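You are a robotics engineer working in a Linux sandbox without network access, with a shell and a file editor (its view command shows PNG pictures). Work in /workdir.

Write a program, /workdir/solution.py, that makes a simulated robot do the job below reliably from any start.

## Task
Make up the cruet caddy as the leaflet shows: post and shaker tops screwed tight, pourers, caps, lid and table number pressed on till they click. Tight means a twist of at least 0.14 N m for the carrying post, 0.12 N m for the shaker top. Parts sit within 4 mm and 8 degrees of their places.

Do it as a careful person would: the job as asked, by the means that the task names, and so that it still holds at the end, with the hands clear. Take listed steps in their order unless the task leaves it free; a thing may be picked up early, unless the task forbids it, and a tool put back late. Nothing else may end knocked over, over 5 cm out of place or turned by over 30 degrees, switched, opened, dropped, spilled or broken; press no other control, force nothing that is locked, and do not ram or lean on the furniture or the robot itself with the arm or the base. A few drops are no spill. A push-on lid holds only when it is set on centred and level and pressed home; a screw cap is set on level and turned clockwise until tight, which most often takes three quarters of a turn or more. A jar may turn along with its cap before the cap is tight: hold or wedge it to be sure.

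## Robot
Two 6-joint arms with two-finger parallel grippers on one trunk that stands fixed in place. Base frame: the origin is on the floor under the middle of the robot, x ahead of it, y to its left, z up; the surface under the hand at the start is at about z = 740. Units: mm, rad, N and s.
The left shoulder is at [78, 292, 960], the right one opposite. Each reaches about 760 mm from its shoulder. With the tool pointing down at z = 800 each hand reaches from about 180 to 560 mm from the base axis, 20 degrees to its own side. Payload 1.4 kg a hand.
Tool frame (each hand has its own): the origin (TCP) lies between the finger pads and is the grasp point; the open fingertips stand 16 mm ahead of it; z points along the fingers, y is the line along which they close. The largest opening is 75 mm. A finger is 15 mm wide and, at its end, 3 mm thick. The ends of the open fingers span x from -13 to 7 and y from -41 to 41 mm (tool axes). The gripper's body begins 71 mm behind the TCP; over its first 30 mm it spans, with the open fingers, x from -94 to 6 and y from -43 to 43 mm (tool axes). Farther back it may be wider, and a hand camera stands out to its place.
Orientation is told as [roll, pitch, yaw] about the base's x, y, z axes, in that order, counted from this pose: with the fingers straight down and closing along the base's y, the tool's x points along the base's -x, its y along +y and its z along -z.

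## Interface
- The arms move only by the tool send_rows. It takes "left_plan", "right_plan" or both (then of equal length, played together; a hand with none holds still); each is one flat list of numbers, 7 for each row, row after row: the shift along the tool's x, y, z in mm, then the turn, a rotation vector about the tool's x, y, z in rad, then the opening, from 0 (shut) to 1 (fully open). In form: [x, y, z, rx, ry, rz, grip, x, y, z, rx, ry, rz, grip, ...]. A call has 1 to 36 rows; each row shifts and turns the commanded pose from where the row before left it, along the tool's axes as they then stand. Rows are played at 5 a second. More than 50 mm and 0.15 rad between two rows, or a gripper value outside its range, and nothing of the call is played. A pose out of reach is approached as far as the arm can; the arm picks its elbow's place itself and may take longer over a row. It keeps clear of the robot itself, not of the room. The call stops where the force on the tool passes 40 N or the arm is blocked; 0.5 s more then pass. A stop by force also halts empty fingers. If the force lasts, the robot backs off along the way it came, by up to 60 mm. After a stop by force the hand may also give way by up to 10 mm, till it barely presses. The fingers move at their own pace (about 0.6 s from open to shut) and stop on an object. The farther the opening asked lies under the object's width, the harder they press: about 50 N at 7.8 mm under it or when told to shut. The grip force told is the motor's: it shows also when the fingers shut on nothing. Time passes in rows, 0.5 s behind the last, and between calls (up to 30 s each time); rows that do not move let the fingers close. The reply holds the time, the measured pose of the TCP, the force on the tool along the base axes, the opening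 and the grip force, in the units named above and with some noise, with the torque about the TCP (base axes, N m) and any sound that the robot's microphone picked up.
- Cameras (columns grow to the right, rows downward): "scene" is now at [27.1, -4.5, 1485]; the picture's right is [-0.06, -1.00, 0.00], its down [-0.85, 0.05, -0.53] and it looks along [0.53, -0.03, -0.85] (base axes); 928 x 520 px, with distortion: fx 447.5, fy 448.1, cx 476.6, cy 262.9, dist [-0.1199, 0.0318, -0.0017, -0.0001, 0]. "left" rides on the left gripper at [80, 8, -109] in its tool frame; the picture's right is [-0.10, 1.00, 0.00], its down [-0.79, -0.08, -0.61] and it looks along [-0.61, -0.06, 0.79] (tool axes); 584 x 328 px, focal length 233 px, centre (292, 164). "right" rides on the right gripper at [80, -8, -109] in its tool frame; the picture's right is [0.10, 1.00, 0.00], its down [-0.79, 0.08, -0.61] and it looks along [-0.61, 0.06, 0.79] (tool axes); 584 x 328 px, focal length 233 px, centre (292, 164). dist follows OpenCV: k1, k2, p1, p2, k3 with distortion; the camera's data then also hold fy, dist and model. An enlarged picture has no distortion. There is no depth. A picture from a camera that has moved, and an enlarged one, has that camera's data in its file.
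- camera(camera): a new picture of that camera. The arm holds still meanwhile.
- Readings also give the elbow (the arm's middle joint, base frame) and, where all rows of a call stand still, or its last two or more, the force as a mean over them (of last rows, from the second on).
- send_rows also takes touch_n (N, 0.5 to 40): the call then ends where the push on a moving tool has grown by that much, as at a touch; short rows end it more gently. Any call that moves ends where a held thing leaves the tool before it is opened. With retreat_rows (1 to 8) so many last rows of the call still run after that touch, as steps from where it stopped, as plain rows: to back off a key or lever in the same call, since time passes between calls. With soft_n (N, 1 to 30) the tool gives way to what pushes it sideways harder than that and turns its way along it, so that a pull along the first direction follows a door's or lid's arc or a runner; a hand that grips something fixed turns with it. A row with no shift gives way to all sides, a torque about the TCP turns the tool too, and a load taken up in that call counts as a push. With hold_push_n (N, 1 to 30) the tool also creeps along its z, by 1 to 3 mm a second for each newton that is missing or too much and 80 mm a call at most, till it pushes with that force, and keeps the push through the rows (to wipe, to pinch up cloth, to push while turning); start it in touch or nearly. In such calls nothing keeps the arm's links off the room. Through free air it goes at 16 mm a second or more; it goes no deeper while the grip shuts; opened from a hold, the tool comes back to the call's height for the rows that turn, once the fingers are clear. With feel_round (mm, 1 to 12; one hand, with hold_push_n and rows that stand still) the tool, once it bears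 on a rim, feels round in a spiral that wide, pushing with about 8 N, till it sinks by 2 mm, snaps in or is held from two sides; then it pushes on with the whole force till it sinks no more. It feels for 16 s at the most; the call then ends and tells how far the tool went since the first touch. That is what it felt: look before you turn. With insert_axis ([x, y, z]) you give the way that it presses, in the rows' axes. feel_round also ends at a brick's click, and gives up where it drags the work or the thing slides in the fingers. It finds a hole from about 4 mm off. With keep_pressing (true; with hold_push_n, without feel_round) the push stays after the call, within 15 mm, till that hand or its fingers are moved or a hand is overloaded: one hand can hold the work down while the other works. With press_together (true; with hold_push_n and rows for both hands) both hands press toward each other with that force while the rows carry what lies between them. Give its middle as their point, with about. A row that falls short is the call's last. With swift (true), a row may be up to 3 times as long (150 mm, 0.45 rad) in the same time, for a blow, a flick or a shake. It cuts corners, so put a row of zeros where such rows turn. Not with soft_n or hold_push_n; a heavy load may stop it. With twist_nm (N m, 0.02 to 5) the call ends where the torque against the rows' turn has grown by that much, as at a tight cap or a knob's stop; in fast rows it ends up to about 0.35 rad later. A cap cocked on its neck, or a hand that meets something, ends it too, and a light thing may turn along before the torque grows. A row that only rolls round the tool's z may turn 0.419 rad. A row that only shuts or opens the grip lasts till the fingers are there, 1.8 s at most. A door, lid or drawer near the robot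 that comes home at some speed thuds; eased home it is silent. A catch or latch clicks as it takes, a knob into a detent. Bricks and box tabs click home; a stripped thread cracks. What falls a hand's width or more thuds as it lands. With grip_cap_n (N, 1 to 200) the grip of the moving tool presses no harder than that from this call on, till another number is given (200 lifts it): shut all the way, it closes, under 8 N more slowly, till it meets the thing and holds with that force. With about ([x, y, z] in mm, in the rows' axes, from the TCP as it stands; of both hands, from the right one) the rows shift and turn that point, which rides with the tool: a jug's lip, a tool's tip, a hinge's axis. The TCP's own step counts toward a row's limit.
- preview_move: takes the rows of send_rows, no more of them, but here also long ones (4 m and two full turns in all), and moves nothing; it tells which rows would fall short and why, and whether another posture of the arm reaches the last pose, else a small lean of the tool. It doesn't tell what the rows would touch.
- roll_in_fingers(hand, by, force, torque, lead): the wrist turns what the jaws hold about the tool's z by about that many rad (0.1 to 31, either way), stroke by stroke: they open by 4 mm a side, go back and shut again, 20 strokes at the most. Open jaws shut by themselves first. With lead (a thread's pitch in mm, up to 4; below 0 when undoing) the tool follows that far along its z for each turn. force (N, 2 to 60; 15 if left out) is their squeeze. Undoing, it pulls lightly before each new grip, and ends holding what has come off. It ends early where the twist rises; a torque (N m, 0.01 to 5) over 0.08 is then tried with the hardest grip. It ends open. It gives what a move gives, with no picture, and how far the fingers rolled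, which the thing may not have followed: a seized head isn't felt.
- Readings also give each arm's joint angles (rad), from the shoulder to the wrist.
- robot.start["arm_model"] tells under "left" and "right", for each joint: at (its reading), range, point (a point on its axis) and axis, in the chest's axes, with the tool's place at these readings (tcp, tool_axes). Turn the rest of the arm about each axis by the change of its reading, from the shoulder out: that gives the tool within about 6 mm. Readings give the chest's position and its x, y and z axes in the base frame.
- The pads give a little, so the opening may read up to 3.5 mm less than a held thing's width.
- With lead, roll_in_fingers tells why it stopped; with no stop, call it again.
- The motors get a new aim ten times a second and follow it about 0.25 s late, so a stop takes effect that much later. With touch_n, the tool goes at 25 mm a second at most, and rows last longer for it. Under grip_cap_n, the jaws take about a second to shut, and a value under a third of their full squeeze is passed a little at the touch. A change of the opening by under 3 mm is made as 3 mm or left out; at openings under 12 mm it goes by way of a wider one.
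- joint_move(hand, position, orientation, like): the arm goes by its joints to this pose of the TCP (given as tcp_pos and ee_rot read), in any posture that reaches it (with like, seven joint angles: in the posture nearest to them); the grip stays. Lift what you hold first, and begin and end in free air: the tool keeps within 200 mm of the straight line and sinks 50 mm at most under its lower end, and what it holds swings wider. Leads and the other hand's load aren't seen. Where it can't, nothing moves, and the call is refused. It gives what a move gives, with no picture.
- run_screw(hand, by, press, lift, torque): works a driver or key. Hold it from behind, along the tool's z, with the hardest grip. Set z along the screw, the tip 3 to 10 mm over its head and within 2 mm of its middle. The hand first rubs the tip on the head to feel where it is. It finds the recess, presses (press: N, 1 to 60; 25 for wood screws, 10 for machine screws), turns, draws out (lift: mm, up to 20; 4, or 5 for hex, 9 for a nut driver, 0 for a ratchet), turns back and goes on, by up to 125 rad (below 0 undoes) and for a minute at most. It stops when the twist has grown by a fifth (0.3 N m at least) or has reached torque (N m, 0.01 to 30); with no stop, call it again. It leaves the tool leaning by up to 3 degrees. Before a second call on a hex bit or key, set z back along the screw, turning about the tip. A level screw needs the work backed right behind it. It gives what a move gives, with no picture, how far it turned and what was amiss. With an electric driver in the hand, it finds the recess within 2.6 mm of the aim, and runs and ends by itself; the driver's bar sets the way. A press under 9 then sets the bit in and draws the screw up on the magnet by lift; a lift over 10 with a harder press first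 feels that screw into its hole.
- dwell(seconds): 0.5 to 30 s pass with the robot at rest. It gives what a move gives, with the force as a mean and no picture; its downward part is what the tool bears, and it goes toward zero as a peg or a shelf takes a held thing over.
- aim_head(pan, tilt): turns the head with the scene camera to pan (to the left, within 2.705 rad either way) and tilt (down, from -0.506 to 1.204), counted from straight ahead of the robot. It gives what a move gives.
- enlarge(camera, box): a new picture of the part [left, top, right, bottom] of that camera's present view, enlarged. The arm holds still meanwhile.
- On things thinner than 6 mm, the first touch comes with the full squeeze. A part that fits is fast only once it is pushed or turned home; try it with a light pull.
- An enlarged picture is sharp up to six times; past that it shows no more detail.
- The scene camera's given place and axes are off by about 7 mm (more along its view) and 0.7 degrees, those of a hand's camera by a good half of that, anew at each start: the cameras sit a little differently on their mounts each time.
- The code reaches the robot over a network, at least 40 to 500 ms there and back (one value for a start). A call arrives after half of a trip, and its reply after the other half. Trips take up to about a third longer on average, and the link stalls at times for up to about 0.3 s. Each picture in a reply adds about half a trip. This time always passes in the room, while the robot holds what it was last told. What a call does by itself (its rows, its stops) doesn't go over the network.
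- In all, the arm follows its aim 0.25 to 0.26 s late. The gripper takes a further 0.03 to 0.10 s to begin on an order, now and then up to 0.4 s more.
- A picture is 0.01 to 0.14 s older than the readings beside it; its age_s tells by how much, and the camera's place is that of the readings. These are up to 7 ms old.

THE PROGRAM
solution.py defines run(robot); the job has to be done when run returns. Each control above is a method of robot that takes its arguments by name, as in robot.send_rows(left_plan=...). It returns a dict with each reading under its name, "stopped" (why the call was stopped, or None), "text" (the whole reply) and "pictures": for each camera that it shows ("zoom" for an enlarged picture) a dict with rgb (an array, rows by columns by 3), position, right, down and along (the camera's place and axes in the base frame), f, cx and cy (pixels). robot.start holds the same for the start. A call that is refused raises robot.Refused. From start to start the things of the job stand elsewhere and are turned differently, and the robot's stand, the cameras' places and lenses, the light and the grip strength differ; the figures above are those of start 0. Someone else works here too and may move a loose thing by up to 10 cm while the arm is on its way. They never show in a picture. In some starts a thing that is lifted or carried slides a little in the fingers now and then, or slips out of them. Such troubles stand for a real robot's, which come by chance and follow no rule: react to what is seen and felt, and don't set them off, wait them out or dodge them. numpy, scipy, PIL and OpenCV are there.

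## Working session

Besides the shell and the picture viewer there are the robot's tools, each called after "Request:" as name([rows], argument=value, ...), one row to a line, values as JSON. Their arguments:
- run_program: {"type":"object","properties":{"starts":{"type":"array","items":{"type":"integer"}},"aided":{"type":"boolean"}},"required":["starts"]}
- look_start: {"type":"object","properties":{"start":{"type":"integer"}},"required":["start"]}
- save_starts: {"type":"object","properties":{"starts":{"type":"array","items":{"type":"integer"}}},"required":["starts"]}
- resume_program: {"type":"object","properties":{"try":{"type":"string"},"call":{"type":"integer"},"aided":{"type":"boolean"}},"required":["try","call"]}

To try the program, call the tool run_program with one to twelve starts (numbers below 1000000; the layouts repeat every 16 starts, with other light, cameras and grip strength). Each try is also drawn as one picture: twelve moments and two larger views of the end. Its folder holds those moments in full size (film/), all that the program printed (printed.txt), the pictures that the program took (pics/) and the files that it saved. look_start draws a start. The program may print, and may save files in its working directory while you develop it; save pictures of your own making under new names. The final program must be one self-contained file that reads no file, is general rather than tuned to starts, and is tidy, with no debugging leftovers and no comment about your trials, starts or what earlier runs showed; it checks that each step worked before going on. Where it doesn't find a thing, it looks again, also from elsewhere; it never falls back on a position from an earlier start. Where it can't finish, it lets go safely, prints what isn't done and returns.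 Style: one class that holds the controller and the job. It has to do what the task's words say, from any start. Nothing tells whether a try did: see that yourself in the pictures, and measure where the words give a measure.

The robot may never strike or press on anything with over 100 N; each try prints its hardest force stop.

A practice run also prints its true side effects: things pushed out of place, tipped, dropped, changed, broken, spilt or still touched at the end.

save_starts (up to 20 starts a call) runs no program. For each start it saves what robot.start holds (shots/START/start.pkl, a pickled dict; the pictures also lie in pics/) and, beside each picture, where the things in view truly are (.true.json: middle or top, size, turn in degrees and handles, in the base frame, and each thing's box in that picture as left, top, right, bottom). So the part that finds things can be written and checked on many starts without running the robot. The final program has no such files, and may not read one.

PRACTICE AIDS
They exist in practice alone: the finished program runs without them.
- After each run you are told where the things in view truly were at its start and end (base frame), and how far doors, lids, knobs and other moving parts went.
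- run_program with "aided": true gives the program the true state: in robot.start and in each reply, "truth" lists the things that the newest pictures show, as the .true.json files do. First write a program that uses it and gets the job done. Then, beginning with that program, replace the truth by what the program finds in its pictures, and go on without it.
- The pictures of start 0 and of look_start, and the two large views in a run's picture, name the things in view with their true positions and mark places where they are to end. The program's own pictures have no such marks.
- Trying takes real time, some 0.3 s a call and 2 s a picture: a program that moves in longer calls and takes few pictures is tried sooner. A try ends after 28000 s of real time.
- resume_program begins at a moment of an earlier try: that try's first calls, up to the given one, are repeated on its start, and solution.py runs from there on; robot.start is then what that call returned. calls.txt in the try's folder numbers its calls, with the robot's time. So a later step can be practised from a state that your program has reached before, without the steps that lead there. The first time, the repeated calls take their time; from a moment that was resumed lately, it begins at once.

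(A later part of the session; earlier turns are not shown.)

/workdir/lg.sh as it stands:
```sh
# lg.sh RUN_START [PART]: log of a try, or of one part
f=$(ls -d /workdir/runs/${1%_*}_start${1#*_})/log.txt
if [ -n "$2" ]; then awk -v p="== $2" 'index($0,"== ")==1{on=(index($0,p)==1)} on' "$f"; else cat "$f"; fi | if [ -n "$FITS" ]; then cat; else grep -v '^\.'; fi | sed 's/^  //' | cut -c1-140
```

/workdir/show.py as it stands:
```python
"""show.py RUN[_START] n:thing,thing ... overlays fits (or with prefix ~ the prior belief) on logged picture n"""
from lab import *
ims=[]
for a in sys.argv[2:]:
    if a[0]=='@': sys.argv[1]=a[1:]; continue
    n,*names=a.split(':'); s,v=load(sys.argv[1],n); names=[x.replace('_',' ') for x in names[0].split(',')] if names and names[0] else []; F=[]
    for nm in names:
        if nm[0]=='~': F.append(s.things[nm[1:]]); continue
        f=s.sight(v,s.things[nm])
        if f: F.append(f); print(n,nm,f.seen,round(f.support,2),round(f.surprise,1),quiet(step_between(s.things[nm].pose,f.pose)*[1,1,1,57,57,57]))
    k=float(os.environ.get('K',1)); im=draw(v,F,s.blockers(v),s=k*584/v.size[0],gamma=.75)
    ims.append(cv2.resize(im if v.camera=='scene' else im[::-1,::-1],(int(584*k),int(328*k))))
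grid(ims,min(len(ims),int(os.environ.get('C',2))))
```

Request:
run_program(starts=[54,62,63,80,87,81,82,88], aided=true)

```text
start 54: the program did not end by itself; ended at 1144 s after 441 calls; force stops 0; side effects: none; picture: runs/052_start54/film.png
truly, at the start (base frame, mm): cruet caddy block middle [471.0, 55.0, 761.0], turned -95.0 degrees; ceramic oil cruet middle [537.0, 282.0, 796.0], turned 42.0 degrees; ceramic vinegar cruet middle [435.0, 466.0, 796.0], turned -70.0 degrees; salt shaker middle [314.0, 261.0, 771.0], turned 142.0 degrees; pepper shaker middle [614.0, 384.0, 771.0], turned 83.0 degrees; toothpick pot middle [605.0, 135.0, 774.0], turned 21.0 degrees; napkin pack middle [342.0, -347.0, 782.0], turned -171.0 degrees; tapas menu middle [655.0, -107.0, 806.0], turned -104.0 degrees; carrying post middle [566.0, -353.0, 818.0], turned -88.0 degrees; table number middle [479.0, -161.0, 752.0], turned -10.0 degrees; steel pourer middle [760.0, -226.0, 751.0], turned 147.0 degrees; pourer cap middle [389.0, -439.0, 747.0], turned 161.0 degrees; steel pourer middle [572.0, -155.0, 751.0], turned 88.0 degrees; pourer cap middle [491.0, -440.0, 747.0], turned 117.0 degrees; shaker top middle [672.0, 75.0, 749.0], turned -112.0 degrees; shaker top middle [413.0, 288.0, 749.0], turned -89.0 degrees
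truly, at the end (base frame, mm): cruet caddy block middle [471.0, 55.0, 761.0], turned -95.0 degrees; ceramic oil cruet middle [537.0, 282.0, 796.0], turned 42.0 degrees; ceramic vinegar cruet middle [435.0, 466.0, 796.0], turned -70.0 degrees; salt shaker middle [314.0, 261.0, 771.0], turned 142.0 degrees; pepper shaker middle [614.0, 384.0, 771.0], turned 83.0 degrees; toothpick pot middle [605.0, 135.0, 774.0], turned 21.0 degrees; napkin pack middle [342.0, -347.0, 782.0], turned -171.0 degrees; tapas menu middle [626.0, -121.0, 806.0], turned -116.0 degrees; carrying post middle [470.0, -327.0, 763.0], turned -73.0 degrees; table number middle [479.0, -161.0, 752.0], turned -10.0 degrees; steel pourer middle [661.0, -260.0, 751.0], turned -169.0 degrees; pourer cap middle [389.0, -439.0, 747.0], turned 161.0 degrees; steel pourer middle [572.0, -155.0, 751.0], turned 88.0 degrees; pourer cap middle [491.0, -440.0, 747.0], turned 117.0 degrees; shaker top middle [672.0, 75.0, 749.0], turned -112.0 degrees; shaker top middle [413.0, 288.0, 749.0], turned -89.0 degrees
post: the post slipped out of the fingers
post: the post does not sit in its place
post: the post does not sit in its place

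start 62: the program ran to its end; ended at 2926 s after 1791 calls; force stops 0; side effects: none; picture: runs/052_start62/film.png
truly, at the start (base frame, mm): cruet caddy block middle [533.0, 73.0, 761.0], turned 3.0 degrees; ceramic oil cruet middle [326.0, 470.0, 796.0], turned 156.0 degrees; ceramic vinegar cruet middle [476.0, 310.0, 796.0], turned 171.0 degrees; salt shaker middle [469.0, 406.0, 771.0], turned -10.0 degrees; pepper shaker middle [577.0, 401.0, 771.0], turned -2.0 degrees; toothpick pot middle [441.0, 204.0, 774.0], turned 145.0 degrees; napkin pack middle [620.0, -221.0, 782.0], turned 75.0 degrees; tapas menu middle [517.0, -192.0, 806.0], turned -120.0 degrees; carrying post middle [512.0, -401.0, 818.0], turned -85.0 degrees; table number middle [286.0, -210.0, 752.0], turned -48.0 degrees; steel pourer middle [359.0, -275.0, 751.0], turned 4.0 degrees; pourer cap middle [508.0, -64.0, 747.0], turned 58.0 degrees; steel pourer middle [433.0, -64.0, 751.0], turned 102.0 degrees; pourer cap middle [327.0, -74.0, 747.0], turned -145.0 degrees; shaker top middle [303.0, 101.0, 749.0], turned 68.0 degrees; shaker top middle [361.0, -23.0, 749.0], turned 124.0 degrees
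truly, at the end (base frame, mm): cruet caddy block middle [533.0, 73.0, 761.0], turned 3.0 degrees; ceramic oil cruet middle [458.0, 78.0, 808.0], turned -82.0 degrees; ceramic vinegar cruet middle [607.0, 85.0, 808.0], turned 105.0 degrees; salt shaker middle [459.0, 16.0, 783.0], turned 135.0 degrees; pepper shaker middle [611.0, 23.0, 783.0], turned 84.0 degrees; toothpick pot middle [536.0, 19.0, 786.0], turned -31.0 degrees; napkin pack middle [473.0, 131.0, 794.0], turned 3.0 degrees; tapas menu middle [587.0, 137.0, 814.0], turned -177.0 degrees; carrying post middle [532.0, 81.0, 844.0], turned -38.0 degrees; table number middle [532.0, 81.0, 919.0], turned -9.0 degrees; steel pourer middle [458.0, 78.0, 878.0], turned -138.0 degrees; pourer cap middle [607.0, 85.0, 901.0], turned -116.0 degrees; steel pourer middle [607.0, 85.0, 878.0], turned -115.0 degrees; pourer cap middle [458.0, 78.0, 901.0], turned 163.0 degrees; shaker top middle [459.0, 16.0, 811.0], turned 33.0 degrees; shaker top middle [611.0, 23.0, 811.0], turned -92.0 degrees
oil: the oil has slid in the fingers
salt: the salt slipped out of the fingers
pepper: the pepper slipped out of the fingers
top 1: the top 1 slipped out of the fingers
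top 2: the top 2 is not where it was
top 2: the top 2 slipped out of the fingers
lid: the lid slipped out of the fingers
The caddy is made up.

start 63: the program ran to its end; ended at 2309 s after 1639 calls; force stops 0; side effects: none; picture: runs/052_start63/film.png
truly, at the start (base frame, mm): cruet caddy block middle [492.0, 105.0, 761.0], turned -85.0 degrees; ceramic oil cruet middle [651.0, 467.0, 796.0], turned -77.0 degrees; ceramic vinegar cruet middle [607.0, 333.0, 796.0], turned -168.0 degrees; salt shaker middle [636.0, 108.0, 771.0], turned -111.0 degrees; pepper shaker middle [325.0, 280.0, 771.0], turned -3.0 degrees; toothpick pot middle [457.0, 495.0, 774.0], turned 93.0 degrees; napkin pack middle [406.0, -270.0, 782.0], turned 82.0 degrees; tapas menu middle [637.0, -16.0, 806.0], turned -95.0 degrees; table number middle [518.0, -90.0, 752.0], turned 9.0 degrees; steel pourer middle [223.0, -113.0, 751.0], turned -33.0 degrees; pourer cap middle [416.0, -113.0, 747.0], turned 63.0 degrees; steel pourer middle [419.0, -351.0, 751.0], turned 171.0 degrees; pourer cap middle [359.0, -3.0, 747.0], turned -54.0 degrees; shaker top middle [283.0, 460.0, 749.0], turned 38.0 degrees; shaker top middle [395.0, 344.0, 749.0], turned 156.0 degrees; toothpick pot lid middle [537.0, 385.0, 755.0], turned 65.0 degrees
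truly, at the end (base frame, mm): cruet caddy block middle [493.0, 105.0, 761.0], turned -85.0 degrees; ceramic oil cruet middle [496.0, 180.0, 808.0], turned -130.0 degrees; ceramic vinegar cruet middle [509.0, 30.0, 808.0], turned -70.0 degrees; salt shaker middle [434.0, 175.0, 783.0], turned -68.0 degrees; pepper shaker middle [445.0, 27.0, 783.0], turned -154.0 degrees; toothpick pot middle [441.0, 102.0, 786.0], turned -97.0 degrees; napkin pack middle [550.0, 167.0, 794.0], turned 94.0 degrees; tapas menu middle [558.0, 54.0, 814.0], turned -85.0 degrees; carrying post middle [501.0, 106.0, 844.0], turned -45.0 degrees; table number middle [501.0, 106.0, 919.0], turned 21.0 degrees; steel pourer middle [509.0, 30.0, 878.0], turned -92.0 degrees; pourer cap middle [509.0, 30.0, 901.0], turned 29.0 degrees; steel pourer middle [496.0, 180.0, 878.0], turned -160.0 degrees; pourer cap middle [496.0, 180.0, 902.0], turned -43.0 degrees; shaker top middle [445.0, 27.0, 811.0], turned -68.0 degrees; shaker top middle [434.0, 175.0, 811.0], turned -138.0 degrees
napkins: the napkins slipped out of the fingers
vinegar: the vinegar has slid in the fingers
pourer 1: the pourer 1 is not where it was
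pourer 1: the pourer 1 slipped out of the fingers
pourer 2: the pourer 2 slipped out of the fingers
cap 1: the cap 1 slipped out of the fingers
cap 2: the cap 2 slipped out of the fingers
top 1: the top 1 slipped out of the fingers
top 2: the top 2 slipped out of the fingers
lid: the lid slipped out of the fingers
The caddy is made up.

start 80: the program ran to its end; ended at 3454 s after 2365 calls; force stops 0; side effects: none; picture: runs/052_start80/film.png
truly, at the start (base frame, mm): cruet caddy block middle [440.0, 117.0, 761.0], turned -3.0 degrees; ceramic oil cruet middle [513.0, 350.0, 796.0], turned -136.0 degrees; ceramic vinegar cruet middle [651.0, 146.0, 796.0], turned 83.0 degrees; salt shaker middle [507.0, 520.0, 771.0], turned -100.0 degrees; pepper shaker middle [668.0, 269.0, 771.0], turned -124.0 degrees; toothpick pot middle [326.0, 256.0, 774.0], turned 72.0 degrees; napkin pack middle [679.0, 76.0, 782.0], turned -168.0 degrees; tapas menu middle [675.0, -120.0, 806.0], turned -117.0 degrees; carrying post middle [557.0, -383.0, 818.0], turned -91.0 degrees; table number middle [333.0, -435.0, 752.0], turned 167.0 degrees; steel pourer middle [480.0, -51.0, 751.0], turned -61.0 degrees; pourer cap middle [489.0, -239.0, 747.0], turned 79.0 degrees; steel pourer middle [662.0, -255.0, 751.0], turned 69.0 degrees; pourer cap middle [344.0, -281.0, 747.0], turned 25.0 degrees; shaker top middle [517.0, 242.0, 749.0], turned -98.0 degrees; shaker top middle [339.0, 440.0, 749.0], turned 41.0 degrees
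truly, at the end (base frame, mm): cruet caddy block middle [441.0, 120.0, 761.0], turned -1.0 degrees; ceramic oil cruet middle [367.0, 129.0, 808.0], turned 167.0 degrees; ceramic vinegar cruet middle [517.0, 127.0, 808.0], turned 26.0 degrees; salt shaker middle [364.0, 69.0, 783.0], turned -156.0 degrees; pepper shaker middle [600.0, -85.0, 758.0], turned -54.0 degrees; toothpick pot middle [440.0, 67.0, 786.0], turned -7.0 degrees; napkin pack middle [386.0, 183.0, 794.0], turned 179.0 degrees; tapas menu middle [501.0, 175.0, 814.0], turned 179.0 degrees; carrying post middle [441.0, 128.0, 844.0], turned -29.0 degrees; table number middle [441.0, 128.0, 919.0], turned -72.0 degrees; steel pourer middle [517.0, 127.0, 878.0], turned -133.0 degrees; pourer cap middle [367.0, 129.0, 901.0], turned -151.0 degrees; steel pourer middle [367.0, 129.0, 878.0], turned -106.0 degrees; pourer cap middle [517.0, 127.0, 901.0], turned -117.0 degrees; shaker top middle [577.0, -102.0, 758.0], turned -56.0 degrees; shaker top middle [364.0, 69.0, 811.0], turned 58.0 degrees
number: the number slipped out of the fingers
napkins: the napkins slipped out of the fingers
pourer 1: the pourer 1 slipped out of the fingers
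cap 2: the fingers missed the cap 2
pepper: the pepper slipped out of the fingers
salt: the salt slipped out of the fingers
top 1: the fingers missed the top 1
the top 1 does not sit in its place
top 1: the top 1 does not sit in its place
top 1: the fingers missed the top 1
the top 1 does not sit in its place
top 1: the fingers missed the top 1
the top 1 does not sit in its place
top 1: the top 1 does not sit in its place
top 1: the top 1 slipped out of the fingers
top 2: the top 2 slipped out of the fingers
the pepper does not sit in its place
Not done: pepper, top 1

start 87: the program ran to its end; ended at 3712 s after 2353 calls; force stops 2, the hardest at 45 N; side effects: none; picture: runs/052_start87/film.png
truly, at the start (base frame, mm): cruet caddy block middle [465.0, -190.0, 761.0], turned -90.0 degrees; ceramic oil cruet middle [340.0, -141.0, 796.0], turned -4.0 degrees; ceramic vinegar cruet middle [598.0, 36.0, 796.0], turned 100.0 degrees; salt shaker middle [529.0, 188.0, 771.0], turned 113.0 degrees; pepper shaker middle [494.0, 72.0, 771.0], turned -25.0 degrees; toothpick pot middle [600.0, -146.0, 774.0], turned -113.0 degrees; napkin pack middle [315.0, -398.0, 782.0], turned 60.0 degrees; tapas menu middle [583.0, -395.0, 806.0], turned -78.0 degrees; carrying post middle [457.0, -527.0, 818.0], turned -86.0 degrees; table number middle [299.0, -593.0, 752.0], turned 36.0 degrees; steel pourer middle [277.0, -496.0, 751.0], turned 50.0 degrees; pourer cap middle [507.0, -584.0, 747.0], turned -51.0 degrees; steel pourer middle [464.0, -662.0, 751.0], turned -13.0 degrees; pourer cap middle [611.0, -214.0, 747.0], turned -100.0 degrees; shaker top middle [264.0, -117.0, 749.0], turned -23.0 degrees; shaker top middle [679.0, 50.0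, 749.0], turned -13.0 degrees
truly, at the end (base frame, mm): cruet caddy block middle [466.0, -190.0, 761.0], turned -90.0 degrees; ceramic oil cruet middle [475.0, -115.0, 808.0], turned 48.0 degrees; ceramic vinegar cruet middle [475.0, -264.0, 808.0], turned 91.0 degrees; salt shaker middle [281.0, -288.0, 758.0], turned -88.0 degrees; pepper shaker middle [413.0, -263.0, 783.0], turned 174.0 degrees; toothpick pot middle [413.0, -189.0, 786.0], turned 169.0 degrees; napkin pack middle [528.0, -130.0, 794.0], turned 90.0 degrees; tapas menu middle [523.0, -246.0, 814.0], turned 90.0 degrees; carrying post middle [474.0, -190.0, 844.0], turned -39.0 degrees; table number middle [474.0, -190.0, 919.0], turned 106.0 degrees; steel pourer middle [475.0, -115.0, 878.0], turned -167.0 degrees; pourer cap middle [475.0, -115.0, 902.0], turned -145.0 degrees; steel pourer middle [475.0, -264.0, 878.0], turned -24.0 degrees; pourer cap middle [475.0, -264.0, 901.0], turned -98.0 degrees; shaker top middle [413.0, -263.0, 811.0], turned -167.0 degrees; shaker top middle [422.0, -152.0, 788.0], turned 13.0 degrees
napkins: the napkins slipped out of the fingers
vinegar: the vinegar slipped out of the fingers
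pourer 1: the pourer 1 slipped out of the fingers
pourer 2: the pourer 2 is not where it was
salt: the salt slipped out of the fingers
pepper: the pepper slipped out of the fingers
top 1: the top 1 slipped out of the fingers
top 2: the top 2 slipped out of the fingers
top 2: the top 2 does not sit in its place
top 2: the top 2 is not where it was
top 2: the top 2 does not go in
top 2: the fingers missed the top 2
the top 2 does not sit in its place
top 2: no hand can bring the top 2 to its place
top 2: no hand can bring the top 2 to its place
top 2: the top 2 does not sit in its place
top 2: the top 2 has slid in the fingers
the top 2 slipped out of the fingers
the salt does not sit in its place
Not done: salt, top 2

start 81: the program crashed; ended at 3743 s after 1876 calls; force stops 0; side effects: cruet salt is still touched; picture: runs/052_start81/film.png
truly, at the start (base frame, mm): cruet caddy block middle [465.0, -90.0, 761.0], turned -90.0 degrees; ceramic oil cruet middle [321.0, 214.0, 796.0], turned 82.0 degrees; ceramic vinegar cruet middle [612.0, 110.0, 796.0], turned 114.0 degrees; salt shaker middle [590.0, 366.0, 771.0], turned -164.0 degrees; pepper shaker middle [610.0, -124.0, 771.0], turned 136.0 degrees; toothpick pot middle [441.0, 285.0, 774.0], turned 79.0 degrees; napkin pack middle [402.0, -445.0, 782.0], turned 172.0 degrees; tapas menu middle [646.0, -272.0, 806.0], turned -91.0 degrees; carrying post middle [502.0, -519.0, 818.0], turned -90.0 degrees; table number middle [251.0, -516.0, 752.0], turned -30.0 degrees; steel pourer middle [329.0, -163.0, 751.0], turned 149.0 degrees; pourer cap middle [487.0, -289.0, 747.0], turned -96.0 degrees; shaker top middle [291.0, 48.0, 749.0], turned -55.0 degrees; shaker top middle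 [562.0, 247.0, 749.0], turned -179.0 degrees; toothpick pot lid middle [482.0, 78.0, 755.0], turned 77.0 degrees; pourer holder middle [502.0, -464.0, 750.0], turned -90.0 degrees
truly, at the end (base frame, mm): cruet caddy block middle [465.0, -90.0, 761.0], turned -90.0 degrees; ceramic oil cruet middle [474.0, -14.0, 808.0], turned 30.0 degrees; ceramic vinegar cruet middle [474.0, -166.0, 808.0], turned -15.0 degrees; salt shaker middle [411.0, -14.0, 804.0], turned -166.0 degrees; pepper shaker middle [610.0, -124.0, 771.0], turned 136.0 degrees; toothpick pot middle [441.0, 285.0, 774.0], turned 79.0 degrees; napkin pack middle [525.0, -33.0, 794.0], turned -90.0 degrees; tapas menu middle [525.0, -148.0, 814.0], turned -90.0 degrees; carrying post middle [452.0, -424.0, 764.0], turned 113.0 degrees; table number middle [251.0, -516.0, 752.0], turned -30.0 degrees; steel pourer middle [474.0, -166.0, 878.0], turned 144.0 degrees; pourer cap middle [474.0, -166.0, 901.0], turned 55.0 degrees; steel pourer middle [474.0, -14.0, 878.0], turned -171.0 degrees; pourer cap middle [474.0, -14.0, 901.0], turned -96.0 degrees; shaker top middle [291.0, 48.0, 749.0], turned -55.0 degrees; shaker top middle [562.0, 247.0, 749.0], turned -179.0 degrees
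post: the post slipped out of the fingers
post: the post does not sit in its place
post: the post does not sit in its place
post: the post does not sit in its place
post: the post does not sit in its place
post: the post does not sit in its place
post: the post does not sit in its place
post: the post does not sit in its place
post: the post does not sit in its place
post: the post does not sit in its place
vinegar: the vinegar slipped out of the fingers
cap 1: the cap 1 slipped out of the fingers
cap 2: the cap 2 slipped out of the fingers
salt: the salt has slid in the fingers
Traceback (most recent call last):
  File "solution.py", line 6, in run
    try: s.make_up()
         ~~~~~~~~~^^
  File "src", line 2630, in make_up
  File "/workdir/lab.py", line 90, in work_through
    if s.seats[name].base=='block' or s.is_seated(s.seats[name].base): s.mount(name)
                                                                       ~~~~~~~^^^^^^
  File "/workdir/lab.py", line 94, in mount
    s.log(f'== {name} #{s.ncall} clock {s.last["clock"]:.0f} real {time.time()-s.t0:.0f}'); super().mount(name); s.seats[name].done or s.log('  FAILED',name); s.fails=getattr(s,'fails',0)+(not s.seats[name].done); assert s.fails<3
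                                                                                            ~~~~~~~~~~~~~^^^^^^
  File "src", line 2563, in mount
  File "src", line 2526, in bring
  File "src", line 2232, in set_in_place
  File "src", line 2213, in insert
  File "src", line 2182, in sink
  File "src", line 1378, in settle
  File "src", line 1320, in play
  File "/workdir/lab.py", line 14, in call
    r=super().call(control,**k); s.last={**s.last,**r}; s.ncall+=1; assert time.time()-s.t0<getattr(s,"limit",3000)
                                                                           ^^^^^^^^^^^^^^^^^^^^^^^^^^^^^^^^^^^^^^^^
AssertionError

start 82: the program crashed; ended at 2286 s after 1645 calls; force stops 0; side effects: cruet pourer0 is still touched; picture: runs/052_start82/film.png
truly, at the start (base frame, mm): cruet caddy block middle [485.0, 182.0, 761.0], turned -114.0 degrees; ceramic oil cruet middle [729.0, 405.0, 796.0], turned -94.0 degrees; ceramic vinegar cruet middle [578.0, 400.0, 796.0], turned 150.0 degrees; salt shaker middle [691.0, 111.0, 771.0], turned 3.0 degrees; pepper shaker middle [502.0, 409.0, 771.0], turned -22.0 degrees; toothpick pot middle [373.0, 484.0, 774.0], turned 133.0 degrees; napkin pack middle [326.0, -41.0, 782.0], turned 35.0 degrees; tapas menu middle [605.0, -128.0, 806.0], turned -95.0 degrees; carrying post middle [595.0, -378.0, 818.0], turned -111.0 degrees; table number middle [329.0, -133.0, 752.0], turned 101.0 degrees; steel pourer middle [470.0, -128.0, 751.0], turned -69.0 degrees; pourer cap middle [388.0, -187.0, 747.0], turned -101.0 degrees; steel pourer middle [470.0, -333.0, 751.0], turned 89.0 degrees; shaker top middle [675.0, 202.0, 749.0], turned -6.0 degrees; shaker top middle [315.0,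 296.0, 749.0], turned -152.0 degrees; toothpick pot lid middle [735.0, 239.0, 755.0], turned 13.0 degrees
truly, at the end (base frame, mm): cruet caddy block middle [477.0, 233.0, 761.0], turned -128.0 degrees; ceramic oil cruet middle [530.0, 287.0, 808.0], turned -163.0 degrees; ceramic vinegar cruet middle [437.0, 169.0, 808.0], turned -3.0 degrees; salt shaker middle [479.0, 324.0, 783.0], turned -81.0 degrees; pepper shaker middle [388.0, 207.0, 783.0], turned -157.0 degrees; toothpick pot middle [435.0, 266.0, 786.0], turned 121.0 degrees; napkin pack middle [560.0, 241.0, 794.0], turned 53.0 degrees; tapas menu middle [490.0, 151.0, 814.0], turned -128.0 degrees; carrying post middle [483.0, 228.0, 844.0], turned -50.0 degrees; table number middle [483.0, 228.0, 919.0], turned 135.0 degrees; steel pourer middle [437.0, 169.0, 878.0], turned -42.0 degrees; steel pourer middle [530.0, 287.0, 878.0], turned -77.0 degrees; shaker top middle [388.0, 207.0, 811.0], turned 73.0 degrees; shaker top middle [315.0, 296.0, 749.0], turned -152.0 degrees; card foot middle [612.0, -128.0, 750.0], turned -100.0 degrees
 left arm did not get where it was going
the left arm did not get where it was going
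the left arm did not get where it was going
the left arm did not get where it was going
lid: the left arm did not get where it was going
the left arm did not get where it was going
the left arm did not get where it was going
the left arm did not get where it was going
lid: the left arm did not get where it was going
the left arm did not get where it was going
the left arm did not get where it was going
the left arm did not get where it was going
lid: the left arm did not get where it was going
the left arm did not get where it was going
the left arm did not get where it was going
the left arm did not get where it was going
lid: the left arm did not get where it was going
the left arm did not get where it was going
the left arm did not get where it was going
the left arm did not get where it was going
lid: the left arm did not get where it was going
the left arm did not get where it was going
the left arm did not get where it was going
the left arm did not get where it was going
lid: the left arm did not get where it was going
the left arm did not get where it was going
the left arm did not get where it was going
the left arm did not get where it was going
the left arm did not get where it was going
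the left arm did not get where it was going
the left arm did not get where it was going
Traceback (most recent call last):
  File "solution.py", line 6, in run
    try: s.make_up()
         ~~~~~~~~~^^
  File "src", line 2630, in make_up
  File "/workdir/lab.py", line 90, in work_through
    if s.seats[name].base=='block' or s.is_seated(s.seats[name].base): s.mount(name)
                                                                       ~~~~~~~^^^^^^
  File "/workdir/lab.py", line 94, in mount
    s.log(f'== {name} #{s.ncall} clock {s.last["clock"]:.0f} real {time.time()-s.t0:.0f}'); super().mount(name); s.seats[name].done or s.log('  FAILED',name); s.fails=getattr(s,'fails',0)+(not s.seats[name].done); assert s.fails<3
                                                                                                                                                                                                                             ^^^^^^^^^
AssertionError

start 88: the program ran to its end; ended at 2614 s after 1797 calls; force stops 0; side effects: none; picture: runs/052_start88/film.png
truly, at the start (base frame, mm): cruet caddy block middle [528.0, 59.0, 761.0], turned -82.0 degrees; ceramic oil cruet middle [682.0, 136.0, 796.0], turned -145.0 degrees; ceramic vinegar cruet middle [555.0, 490.0, 796.0], turned 79.0 degrees; salt shaker middle [447.0, 471.0, 771.0], turned -145.0 degrees; pepper shaker middle [329.0, 265.0, 771.0], turned 127.0 degrees; toothpick pot middle [688.0, 317.0, 774.0], turned -129.0 degrees; napkin pack middle [504.0, -321.0, 782.0], turned -57.0 degrees; tapas menu middle [591.0, -145.0, 806.0], turned -87.0 degrees; carrying post middle [634.0, -359.0, 818.0], turned -77.0 degrees; table number middle [356.0, -173.0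, 752.0], turned -32.0 degrees; steel pourer middle [386.0, -66.0, 751.0], turned 11.0 degrees; pourer cap middle [697.0, 6.0, 747.0], turned -180.0 degrees; steel pourer middle [339.0, -249.0, 751.0], turned 76.0 degrees; pourer cap middle [691.0, -126.0, 747.0], turned -21.0 degrees; shaker top middle [365.0, 22.0, 749.0], turned -143.0 degrees; shaker top middle [643.0, 236.0, 749.0], turned 19.0 degrees
truly, at the end (base frame, mm): cruet caddy block middle [487.0, 87.0, 761.0], turned -70.0 degrees; ceramic oil cruet middle [470.0, 159.0, 808.0], turned -109.0 degrees; ceramic vinegar cruet middle [521.0, 18.0, 808.0], turned 157.0 degrees; salt shaker middle [411.0, 140.0, 783.0], turned -176.0 degrees; pepper shaker middle [461.0, -2.0, 783.0], turned -50.0 degrees; toothpick pot middle [437.0, 70.0, 786.0], turned -84.0 degrees; napkin pack middle [524.0, 160.0, 794.0], turned -70.0 degrees; tapas menu middle [568.0, 55.0, 814.0], turned -70.0 degrees; carrying post middle [494.0, 89.0, 844.0], turned 0.0 degrees; table number middle [494.0, 89.0, 919.0], turned -6.0 degrees; steel pourer middle [470.0, 159.0, 878.0], turned -101.0 degrees; pourer cap middle [521.0, 18.0, 901.0], turned 141.0 degrees; steel pourer middle [521.0, 18.0, 878.0], turned 164.0 degrees; pourer cap middle [470.0, 159.0, 901.0], turned -146.0 degrees; shaker top middle [411.0, 140.0, 811.0], turned -170.0 degrees; shaker top middle [461.0, -2.0, 811.0], turned -162.0 degrees
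post: the post has slid in the fingers
pourer 1: the pourer 1 slipped out of the fingers
pourer 2: the pourer 2 slipped out of the fingers
cap 1: the cap 1 slipped out of the fingers
cap 2: the cap 2 slipped out of the fingers
pot: the pot slipped out of the fingers
salt: the salt slipped out of the fingers
top 2: the top 2 slipped out of the fingers
The caddy is made up.
```

```bash
cd /workdir; rm -rf runs/*/pics; dmesg 2>/dev/null | tail -3 | cut -c1-200; ./lg.sh 052_54 | sed -n '/== post/,$p' | cut -c1-120 | head -50; tail -3 runs/052_start54/printed.txt
```

```text
== post #130 clock 311 real 855
#135 move post cost 1.3 right place  from[560.7 -355.6] tilt 39 z119
#142 grip w26.4
#144 move post cost 0.0 right place  
#145 LET FALL post from [548. -306.8 857.3] axis [0. 0. 1.]
#147 RECOVER the post slipped out of the fingers
#154 s NOT SEEN post n168 sup 0.11 sur 0
#163 scan scene: found [] missing ['post']
#165 r NOT SEEN vinegar n43 sup 0.14 sur 0
#166 scan right: found [] missing ['post']
#169 l NOT SEEN menu n56 sup 0.46 sur 1
#170 scan left: found [] missing ['post']
#173 r NOT SEEN oil n46 sup 0.34 sur 0
#174 scan right: found [] missing ['post']
#177 scan right: found [] missing ['post']
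#181 scan left: found [] missing ['post']
#185 scan right: found [] missing ['post']
#189 scan left: found [] missing ['post']
#192 scan left: found [] missing ['post']
#196 scan right: found [] missing ['post']
#200 scan left: found [] missing ['post']
#203 scan left: found [] missing ['post']
#207 scan right: found [] missing ['post']
#211 scan left: found [] missing ['post']
#214 scan left: found [] missing ['post']
#217 scan left: found [] missing ['post']
#221 scan right: found [] missing ['post']
#225 scan left: found [] missing ['post']
#228 scan left: found [] missing ['post']
#231 r NOT SEEN vinegar n40 sup 0.31 sur 0
#232 scan right: found [] missing ['post']
#235 scan right: found [] missing ['post']
#237 r NOT SEEN block n89 sup 0.25 sur 1
#237 r NOT SEEN menu n43 sup 0.27 sur 2
#238 scan right: found [] missing ['post']
#241 scan right: found [] missing ['post']
#244 scan right: found [] missing ['post']
#247 scan right: found [] missing ['post']
#250 s NOT SEEN post n267 sup 0.20 sur 1
#254 l NOT SEEN post n220 sup 0.31 sur 12
#255 s NOT SEEN post n270 sup 0.20 sur 2
#258 l NOT SEEN post n190 sup 0.32 sur 10
#259 s NOT SEEN post n270 sup 0.21 sur 2
#259 inspected post off[0. 0. 0.] 0deg 
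#259 RECOVER the post does not sit in its place
#275 scan scene: found [] missing ['post']
#278 scan right: found [] missing ['post']
#282 scan left: found [] missing ['post']
#286 scan right: found [] missing ['post']
#289 scan right: found [] missing ['post']
post: the post slipped out of the fingers
post: the post does not sit in its place
post: the post does not sit in its place
```

```bash
cd /workdir && for s in 62 63 80 81 82 87 88; do echo "--- $s"; ./lg.sh 052_$s | grep -A14 "LET FALL" | awk '/LET FALL/{print; n=0} /detected/&&n<1{print; n++}' | cut -c1-110; done
```

```text
--- 62
#439 LET FALL oil from [365.1 428.3 847.1] axis [-0. 0. 1.]
#952 LET FALL salt from [460.1 339.6 813. ] axis [-0. 0. 1.]
#970 s detected salt [459.3 339.8 771.2] axis [-0. -0. 1.] true-est[-7.3 6.2 -0.2] tilt 0
#1038 LET FALL pepper from [592.2 360.6 839.1] axis [0. -0. 1.]
#1050 l detected pepper [590.4 360.5 771.2] axis [-0. 0. 1.] true-est[-7.4 6.5 -0.2] tilt 0
#1152 LET FALL top 1 from [339.3 88.1 816.8] axis [0. 0. 1.]
#1164 l detected top 1 [345.  67.3 749.1] axis [0. -0. 1.] true-est[-7.  6.7 -0.1] tilt 0
#1343 LET FALL top 2 from [378.9 21.7 825.4] axis [0. 0. 1.]
#1355 l detected top 2 [373.1 13.3 749.2] axis [0. 0. 1.] true-est[-7.1 6.7 -0.2] tilt 0
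#1659 LET FALL lid from [559.1 207.6 893.6] axis [-0. 0. 1.]
#1701 l detected lid [314. 115.6 756. ] axis [0.2 1. 0. ] 
--- 63
#416 LET FALL napkins from [401.4 -234.1 829.9] axis [0. -0. 1.]
#553 LET FALL vinegar from [578.9 335.1 845.4] axis [0. -0. 1.]
#629 s detected pourer 1 [358.8 -367.3 751.5] axis [-1.  0.2 -0. ] true-est[5.2 -2.7 0.5] tilt 90
#645 LET FALL pourer 1 from [362.5 -349.9 787.9] axis [-1.  0.3 0. ]
#657 r detected pourer 1 [366.2 -342.1 751.5] axis [-0.9 0.3 0. ] true-est[2.8 -0.9 0.5] tilt 90
#765 LET FALL pourer 2 from [267.7 -93.8 801.4] axis [0.9 -0.4 0.2]
#783 s detected pourer 2 [291.4 -103.3 751.5] axis [0.9 -0.4 -0. ] true-est[3.6 -1.7 0.5] tilt 90
#870 LET FALL cap 1 from [370.7 11.6 786.3] axis [0.7 -0.7 0.1]
#967 LET FALL cap 2 from [417.4 -102.  797.4] axis [0.5 0.9 0.2]
#1232 LET FALL top 1 from [361.7 296.9 808.6] axis [0. -0. 1.]
#1250 s detected top 1 [356.7 302.6 749.1] axis [0. 0. 1.] true-est[4.3 -2.6 -0.1] tilt 0
#1380 LET FALL top 2 from [287. 449.4 781.7] axis [0. 0. 1.]
#1392 l detected top 2 [287.6 451.2 749.2] axis [0. -0. 1.] true-est[5.4 -4.2 -0.2] tilt 0
#1537 LET FALL lid from [507.9 348.6 828.3] axis [0. -0. 1.]
#1555 s detected lid [477.5 320.1 756. ] axis [-0.7 -0.7 0. ] 
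--- 80
#213 LET FALL number from [353.2 -414.9 797.9] axis [-0. 0. 1.]
#265 r detected number [358.2 -403.5 756.1] axis [-0.2 -1.  0. ] true-est[2.8 3.5 -0.1] tilt 90
#432 LET FALL napkins from [665.5 71.4 872.5] axis [0. -0. 1.]
#735 LET FALL pourer 1 from [623.7 -241.8 800.7] axis [0.7 0.7 -0.1]
#759 s detected pourer 1 [665.9 -205.8 751.5] axis [0.7 0.7 -0. ] true-est[0.1 2.8 0.5] tilt 90
#1042 LET FALL pepper from [658.4 273. 849.1] axis [0. -0. 1.]
#1066 s detected pepper [601.3 273.3 758.1] axis [-1. 0. 0.] true-est[1.7 2.7 -0.1] tilt 90
#1141 LET FALL salt from [445.2 462.8 818.5] axis [0. -0. 1.]
#1164 s detected salt [442.7 462.4 771.1] axis [-0. 0. 1.] true-est[2.3 1.6 -0.1] tilt 0
#2115 LET FALL top 2 from [347.4 424.8 789.6] axis [0. 0. 1.]
#2129 l detected top 2 [352.1 421.3 749.1] axis [0. 0. 1.] true-est[1.9 0.7 -0.1] tilt 0
--- 81
#81 LET FALL post from [507.2 -450.3 865. ] axis [0. -0. 1.]
#1351 LET FALL vinegar from [568.7 75.6 885.6] axis [0. -0. 1.]
#1372 s detected vinegar [505.6 142.1 764.2] axis [-0.9 0.4 -0. ] true-est[-3.6 -3.1 0.8] tilt 90
#1622 LET FALL cap 1 from [483.1 -268.6 798.7] axis [-0.1 -1.  0. ]
#1720 LET FALL cap 2 from [641.8 -342.7 791.3] axis [-0.8 -0.6 0.1]
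#1732 r detected cap 2 [641.5 -357.  747.1] axis [0.9 0.4 -0. ] true-est[-8.5 -4. -0.1] tilt 90
#1855 LET FALL salt from [580.7 339.2 804.5] axis [0. 0. 1.]
--- 82
#359 LET FALL napkins from [373.9 -13.4 823.3] axis [0. -0. 1.]
#435 LET FALL vinegar from [527.5 365.2 866.9] axis [0. -0. 1.]
#455 s detected vinegar [441. 366.1 764.2] axis [-1.  0.1 0. ] true-est[10. -3.1 -0.2] tilt 90
#659 LET FALL pourer 2 from [458.1 -127.4 807.6] axis [0.3 -0.9 -0. ]
#671 r detected pourer 2 [448.8 -132.4 751.5] axis [0.3 -0.9 -0. ] true-est[9.2 -1.6 0.5] tilt 90
#845 LET FALL cap 1 from [385.1 -157.  788.7] axis [0.1 -1.  0.1]
#863 s detected cap 1 [399.1 -133.8 747.2] axis [-0.8 -0.6 0. ] true-est[8.9 -2.2 -0.2] tilt 90
#1071 LET FALL pepper from [445.8 380.8 817.1] axis [0. 0. 1.]
#1089 s detected pepper [398.7 384.9 758.1] axis [-1.  0.1 0. ] true-est[10.3 -2.9 -0.1] tilt 90
#1159 LET FALL salt from [654.1 98.7 862.5] axis [0. -0. 1.]
--- 87
#347 LET FALL napkins from [336.5 -344.9 874.5] axis [-0. 0. 1.]
#367 s detected napkins [336.8 -346.3 782.5] axis [-0. 0. 1.] true-est[9.2 -3.7 -0.5] tilt 0
#546 LET FALL vinegar from [586.7 27.9 885. ] axis [0. 0. 1.]
#622 LET FALL pourer 1 from [466.9 -627.3 790. ] axis [1. -0.2 -0. ]
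#636 r detected pourer 1 [459.3 -654.8 751.5] axis [1. -0.2 -0. ] true-est[10.7 -3.2 0.5] tilt 90
#1006 LET FALL salt from [523.8 194.6 818.6] axis [0. -0. 1.]
#1143 LET FALL pepper from [465.  51.9 819.2] axis [-0. 0. 1.]
#1161 s detected pepper [433.  26.7 758. ] axis [-0.8 -0.6 0. ] true-est[4. -4.7 -0. ] tilt 90
#1227 LET FALL top 1 from [267.8 -118.7 793. ] axis [-0. 0. 1.]
#1239 r detected top 1 [261.2 -137.3 749.1] axis [0. -0. -1.] true-est[8.8 -4.7 -0.1] tilt 0
#1388 LET FALL top 2 from [646.2 41.1 789.7] axis [0. -0. 1.]
#1406 s detected top 2 [612.1 78.8 749.1] axis [0. 0. -1.] true-est[3.9 -2.8 -0.1] tilt 180
--- 88
#92 LET FALL post from [610.4 -333.  861. ] axis [0. -0. 1.]
#590 LET FALL pourer 1 from [385.2 -31.5 840.6] axis [0.9 0.3 0.1]
#608 s detected pourer 1 [392.2 -31.3 751.5] axis [-1. -0.3 -0. ] true-est[6.8 6.3 0.5] tilt 90
#705 LET FALL pourer 2 from [354.2 -236.5 807.2] axis [0.3 1. 0.1]
#723 s detected pourer 2 [401.9 -94.8 751.5] axis [0.3 0.9 0. ] true-est[6.1 4.8 0.5] tilt 90
#813 LET FALL cap 1 from [678.4 -1.4 870.5] axis [-0.9 -0.5 0.1]
#921 LET FALL cap 2 from [668.7 -140.3 792.3] axis [1. 0.1 0. ]
#963 r detected cap 2 [428.9 -292.9 747.1] axis [1. -0. -0.] true-est[7.1 6.9 -0.1] tilt 90
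#1079 LET FALL pot from [644.1 291.7 827.1] axis [0. 0. 1.]
#1097 s detected pot [690.9 287.8 756. ] axis [1. -0.1 0. ] true-est[6.1 5.2 -0. ] tilt 90
#1194 LET FALL salt from [423.6 371.1 827.7] axis [0. 0. 1.]
#1212 s detected salt [424.9 370.8 771.2] axis [-0. -0. 1.] true-est[6.1 4.2 -0.2] tilt 0
#1460 LET FALL top 2 from [626.9 228. 789. ] axis [0. -0. 1.]
#1478 s detected top 2 [674.5 220.6 749.1] axis [-0. 0. -1.] true-est[6.5 5.4 -0.1] tilt 180
```

```bash
cd /workdir && ./lg.sh 052_80 'cap 2' | cut -c1-120 | head -24; ./lg.sh 052_80 'top 1' | cut -c1-120 | head -70
```

```text
== cap 2 #915 clock 1255 real 1786
#924 move cap 2 cost 2.4 right place  from[484.8 -251.4] tilt 10 z9
#933 grip w32.1
#933 RECOVER the fingers missed the cap 2
#954 s detected cap 2 [475.9 -245.5 747.1] axis [0.2 1. -0. ] true-est[2.1 3.5 -0.1] tilt 90
#954 scan scene: found ['cap 2'] missing []
#954 move cap 2 cost 3.7 right place  from[473.9 -254.3] tilt 20 z9
#957 r detected cap 2 [475.8 -245.7 747.1] axis [0.2 1. -0. ] true-est[2.2 3.7 -0.1] tilt 90
#957 scan right: found ['cap 2'] missing []
#963 grip w11.4
#965 move cap 2 cost 2.3 right place  
#989 lowered left 2.6 F[0.4, 0.7, 3.7] off[0.8 0.4 0.6] 1deg tilt 71
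#992 pressed 8: peak 11.1 went[0.1 -0.2 1. ]
#998 inspected cap 2 off[0.3 -0.1 -0.5] 1deg true-est[1.2 1.5 1. ] tilt 0
#1011 lowered left 8.1 F[2.1, -1.0, 10.5]  tilt 10
#1014 heard snap
#1015 pressed 32: peak 18.6 went[-0.2 0.2 0.4]
#1021 inspected cap 2 off[-0. -0.1 -0.1] 0deg true-est[2.1 1.9 -0.8] tilt 0
== top 1 #1262 clock 1735 real 2360
#1271 move top 1 cost 1.7 left place  from[515.2 239.3] tilt 20 z13
#1278 grip w34.2
#1280 move top 1 cost 1.3 left place  
#1303 lowered left 0.6 F[-1.5, 1.2, 8.1] off[0.5 0.7 -1.5] 0deg tilt 19
#1309 inspected top 1 off[0.1 0.1 0.5] 1deg true-est[2.7 2.4 -1.1] tilt 0
#1309 arc right 95deg tilt 40
#1327 twist 0.2 f12 to 95  M0.09 F[-4.3, -2.6, 18.1]
#1337 RECOVER the fingers missed the top 1
#1343 s MOVED top 1 [-0.9 12.7 -0.9 -14.5 -1.6 -9.8]
#1351 inspected top 1 off[9.1 8.7 0.5] 15deg true-est[2.1 2.9 -0.1] tilt 14
#1351 RECOVER the top 1 does not sit in its place
#1360 move top 1 cost 3.0 left place  from[510.  67.7] tilt 14 z14
#1367 grip w33.3
#1369 move top 1 cost 2.3 left place  
#1373 s NOT SEEN pepper n367 sup 0.35 sur 13
#1380 witness at 435 angle 85
#1397 lowered left -1.6 F[0.1, -0.2, 1.2] off[1.2 0.3 -3.8] 1deg tilt 8
#1402 l MOVED top 1 [4.7 5. -3.6 -5.1 4.6 4.8]
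#1403 inspected top 1 off[4.5 -0.3 -3.9] 7deg true-est[3.1 4.4 -4.6] tilt 0
#1425 looked round right 5
#1426 arc right 100deg tilt 48
#1440 twist 0.2 f12 to 100  M0.09 F[-2.8, -4.2, 16.1]
#1449 twist 0.2 f12 to 199  M0.15 F[-0.7, -0.6, 17.2]
#1461 twist 0.2 f12 to 299  M0.1 F[-4.8, -4.9, 18.1]
#1472 twist 0.2 f12 to 399  M0.09 F[-4.2, -3.8, 16.9]
#1482 twist 0.2 f12 to 500  M0.09 F[-4.2, -4.3, 17.2]
#1491 twist 0.2 f12 to 599  M0.07 F[-4.7, -4.0, 19.2]
#1504 twist 0.2 f17 to 653 TIGHT M-0.01 F[-2.2, -2.2, 6.4]
#1509 r MOVED top 1 [-2.9 1.2 1. -1.2 -6.4 -1.2]
#1515 twist 0.2 f17 to 722 TIGHT M-0.03 F[1.7, 0.5, 0.2]
#1530 inspected top 1 off[3.1 -0.7 -12.6] 8deg true-est[2.5 3.2 -0.9] tilt 0
#1530 RECOVER the top 1 does not sit in its place
#1540 move top 1 cost 3.8 left place  from[510.4 55.8] tilt 15 z13
#1550 grip w34.2
#1552 move top 1 cost 1.5 left place  
#1562 witness at 431 angle 67
#1581 lowered left -1.7 F[-5.4, 5.4, -0.5] off[-0.2 2. -3.7] 1deg tilt 21
#1587 inspected top 1 off[1.5 0.2 -3.2] 5deg true-est[3.7  4.6 -11.1] tilt 0
#1587 arc right 100deg tilt 48
#1605 twist 0.2 f12 to 5 TIGHT M0.03 F[-8.5, -5.3, -0.4]
#1616 twist 0.2 f12 to 17 TIGHT M0.05 F[-5.7, -3.4, 2.9]
#1630 twist 0.2 f12 to 26 TIGHT M0.1 F[-7.2, -4.5, 1.0]
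#1641 twist 0.2 f12 to 32 TIGHT M0.02 F[-2.7, -2.1, 0.9]
#1655 twist 0.2 f12 to 38 TIGHT M0.06 F[6.0, 0.9, 5.1]
#1660 r NOT SEEN top 1 n198 sup 0.33 sur 6
#1669 twist 0.2 f12 to 41 TIGHT M0.0 F[5.1, 2.1, 3.2]
#1674 r NOT SEEN top 1 n220 sup 0.32 sur 1
#1681 twist 0.2 f12 to 46 TIGHT M0.06 F[-6.1, -4.2, 0.3]
#1693 RECOVER the fingers missed the top 1
#1698 s MOVED top 1 [-11.  11.4 -5.2 -17.5 -13.6 -4.3]
#1701 l MOVED top 1 [-1.6 -0.3 2.3 -1.7 2.8 7.7]
#1706 inspected top 1 off[8.1 15. -11.2] 24deg true-est[2. 2.2 0.5] tilt 22
#1706 RECOVER the top 1 does not sit in its place
#1715 move top 1 cost 3.6 left place  from[502.1 70.1] tilt 10 z13
#1727 grip w34.2
#1729 move top 1 cost 1.6 left place  
#1739 witness at 493 angle 76
#1756 lowered left -1.7 F[-1.7, 1.5, 0.9] off[-0.4 1.1 -3.7] 0deg tilt 21
#1762 inspected top 1 off[1.  0.4 -1.1] 4deg true-est[1.3  4.3 -12. ] tilt 0
#1784 looked round right 5
#1785 arc right 80deg tilt 76
#1802 twist 0.2 f12 to 20 TIGHT M0.03 F[-3.2, -1.7, 2.3]
#1815 twist 0.2 f12 to 91 TIGHT M-0.03 F[-0.5, -1.3, 1.6]
#1827 twist 0.2 f12 to 96 TIGHT M0.08 F[-6.3, -2.3, 3.2]
#1840 twist 0.2 f12 to 156 TIGHT M-0.05 F[-1.9, -0.7, 1.7]
#1852 twist 0.2 f12 to 177 TIGHT M0.03 F[-4.2, -2.4, 2.8]
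#1863 twist 0.2 f12 to 179 TIGHT M0.06 F[-6.5, -1.6, 0.9]
#1875 twist 0.2 f12 to 196 TIGHT M0.07 F[-3.5, -2.1, 1.8]
#1887 twist 0.2 f12 to 207 TIGHT M0.0 F[-2.2, -0.1, 1.7]
```

```bash
cd /workdir && sed -n '929,937p;1328,1340p;1688,1695p' runs/052_start80/calls.txt | cut -c1-200; grep -h "grip w" runs/05[12]_*/log.txt runs/04[78]_*/log.txt | awk '{print $3}' | sort | uniq -c | sort -k2 -V | awk '{printf "%s×%s ",$2,$1}'; grep -c "fingers missed" runs/0[45]*/log.txt | grep -v ':0'
```

```text
929 1272.1 s enlarge
930 1274.0 s send_rows
931 1274.8 s send_rows
932 1276.0 s send_rows
933 1277.1 s send_rows
934 1277.9 s send_rows
935 1284.6 s send_rows
936 1284.7 s enlarge
937 1284.9 s enlarge
1328 1835.9 s send_rows
1329 1836.9 s send_rows
1330 1840.8 s send_rows
1331 1840.9 s camera
1332 1841.1 s enlarge
1333 1842.2 s send_rows
1334 1843.1 s send_rows
1335 1843.9 s send_rows
1336 1845.1 s send_rows
1337 1846.2 s send_rows
1338 1847.0 s send_rows
1339 1853.4 s send_rows
1340 1857.9 s send_rows
1688 2373.9 s send_rows
1689 2374.8 s send_rows
1690 2375.7 s send_rows
1691 2376.5 s send_rows
1692 2377.7 s send_rows
1693 2379.0 s send_rows
1694 2379.9 s send_rows
1695 2387.9 s send_rows
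w2.9×1 w3.0×10 w3.1×6 w3.2×3 w3.3×1 w4.8×1 w4.9×2 w5.0×3 w5.1×1 w5.4×2 w5.7×4 w5.8×12 w5.9×5 w6.0×5 w6.1×1 w6.2×1 w6.3×3 w6.4×4 w6.5×3 w11.4×1 w12.0×1 w12.6×1 w12.7×1 w12.8×3 w12.9×5 w13.0×19 w13.1×1 w13.2×11 w13.3×9 w13.4×5 w13.5×3 w13.6×1 w19.7×1 w20.2×8 w20.3×5 w20.4×7 w20.5×11 w20.9×1 w21.0×2 w21.2×1 w21.4×7 w21.5×1 w21.7×1 w21.9×9 w22.1×1 w22.3×1 w22.4×1 w23.0×1 w23.1×1 w24.0×1 w24.1×1 w25.9×1 w26.4×2 w26.5×4 w26.6×6 w26.7×3 w26.9×2 w27.0×5 w29.7×1 w29.9×1 w30.0×2 w30.1×1 w30.2×2 w30.3×2 w30.4×14 w30.5×5 w30.6×7 w30.7×11 w30.8×11 w30.9×3 w31.0×5 w31.1×1 w31.7×1 w32.0×1 w32.1×1 w33.1×2 w33.2×2 w33.3×2 w33.4×1 w33.5×1 w33.6×3 w33.7×6 w33.8×9 w33.9×6 w34.0×11 w34.1×3 w34.2×10 w34.4×1 w34.5×5 w34.6×32 w34.7×2 w34.8×14 w34.9×3 w40.0×10 w40.3×1 w41.0×2 w45.6×2 w45.7×2 w46.2×1 w46.4×1 w47.3×1 w47.4×2 w47.5×6 w47.6×5 w47.7×5 w47.8×7 w47.9×7 w48.0×8 w48.1×2 w48.6×1 runs/047_start38/log.txt:29
runs/052_start80/log.txt:4
runs/052_start82/log.txt:1
runs/052_start87/log.txt:1
```

```bash
cd /workdir && ls runs/052_start80/st | sed 's/.pkl//' | sort -n | awk '($1>924 && $1<937) || ($1>1309 && $1<1345)' | tr '\n' ' '; FITS=1 ./lg.sh 052_80 'top 1' | sed -n '/arc right 95/,/1351/p' | cut -c1-120 | head -30; K=1.2 C=2 ./py show.py 052_80 929:cap_2 1318:top_1 1331:~top_1,~pepper 1332:top_1 1342 1343:top_1
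```

```text
926 927 929 1312 1313 1315 1318 1319 1331 1332 1341 1342 1343 #1309 arc right 95deg tilt 40
. #1312 r hidden block
. #1312 r hidden stand
. #1313 r top 1: n192 sup 0.72 sur 2 size 0 d[-1.6 -1.2 0.6 -0.3 0.3 0. ]
. #1315 r top 1: n321 sup 0.70 sur 1 size 0 d[0.1 0.8 -0.7 0.4 0.1 0. ]
. #1318 r hidden block
. #1319 r top 1: n212 sup 0.72 sur 2 size 3 d[3.5 0.2 0.5 0.6 0.1 0.1]
#1327 twist 0.2 f12 to 95  M0.09 F[-4.3, -2.6, 18.1]
. #1331 r hidden block
. #1332 r top 1: n241 sup 0.71 sur 0 size 0 d[0.7 -0.9 -0.1 0.1 0.1 -0. ]
#1337 RECOVER the fingers missed the top 1
. #1341 r hidden block
. #1342 r hidden top 1
. #1343 s top 1: n233 sup 0.79 sur 7 size 12 d[1.8 13.  -4.7 -14.5 -1.6 -9.8]
#1343 s MOVED top 1 [-0.9 12.7 -0.9 -14.5 -1.6 -9.8]
. #1345 l block: n115 sup 0.86 sur 2 size 0 d[-0.3 -2.7 -0.4 -0.2 -0. -0.1]
. #1346 l top 1: n217 sup 0.84 sur 2 size 0 d[-1.8 -1.1 3. -0.1 1.1 2. ]
. #1347 s top 1: n232 sup 0.78 sur 1 size 0 d[-0.2 -0.1 0.4 -0.1 0.3 -0.3]
. #1349 l hidden block
. #1350 l top 1: n174 sup 0.84 sur 0 size 0 d[-0.3 -0.1 0.8 0.1 -0.3 -1.6]
. #1351 s hidden top 1
929 cap 2 235 0.82 1.7 [0.4 -0.1 -1.1 -0.2 0.  0. ]
1318 top 1 98 0.72 14.4 [3.5 0.6 -0.5 0.2 0.3 0. ]
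1332 top 1 241 0.72 0.2 [0.7 -1. -0.1 0.1 0.1 -0. ]
1343 top 1 143 0.29 2.6 [9.1  2.4 -13.6 -0.1  0.2  0.1]
```

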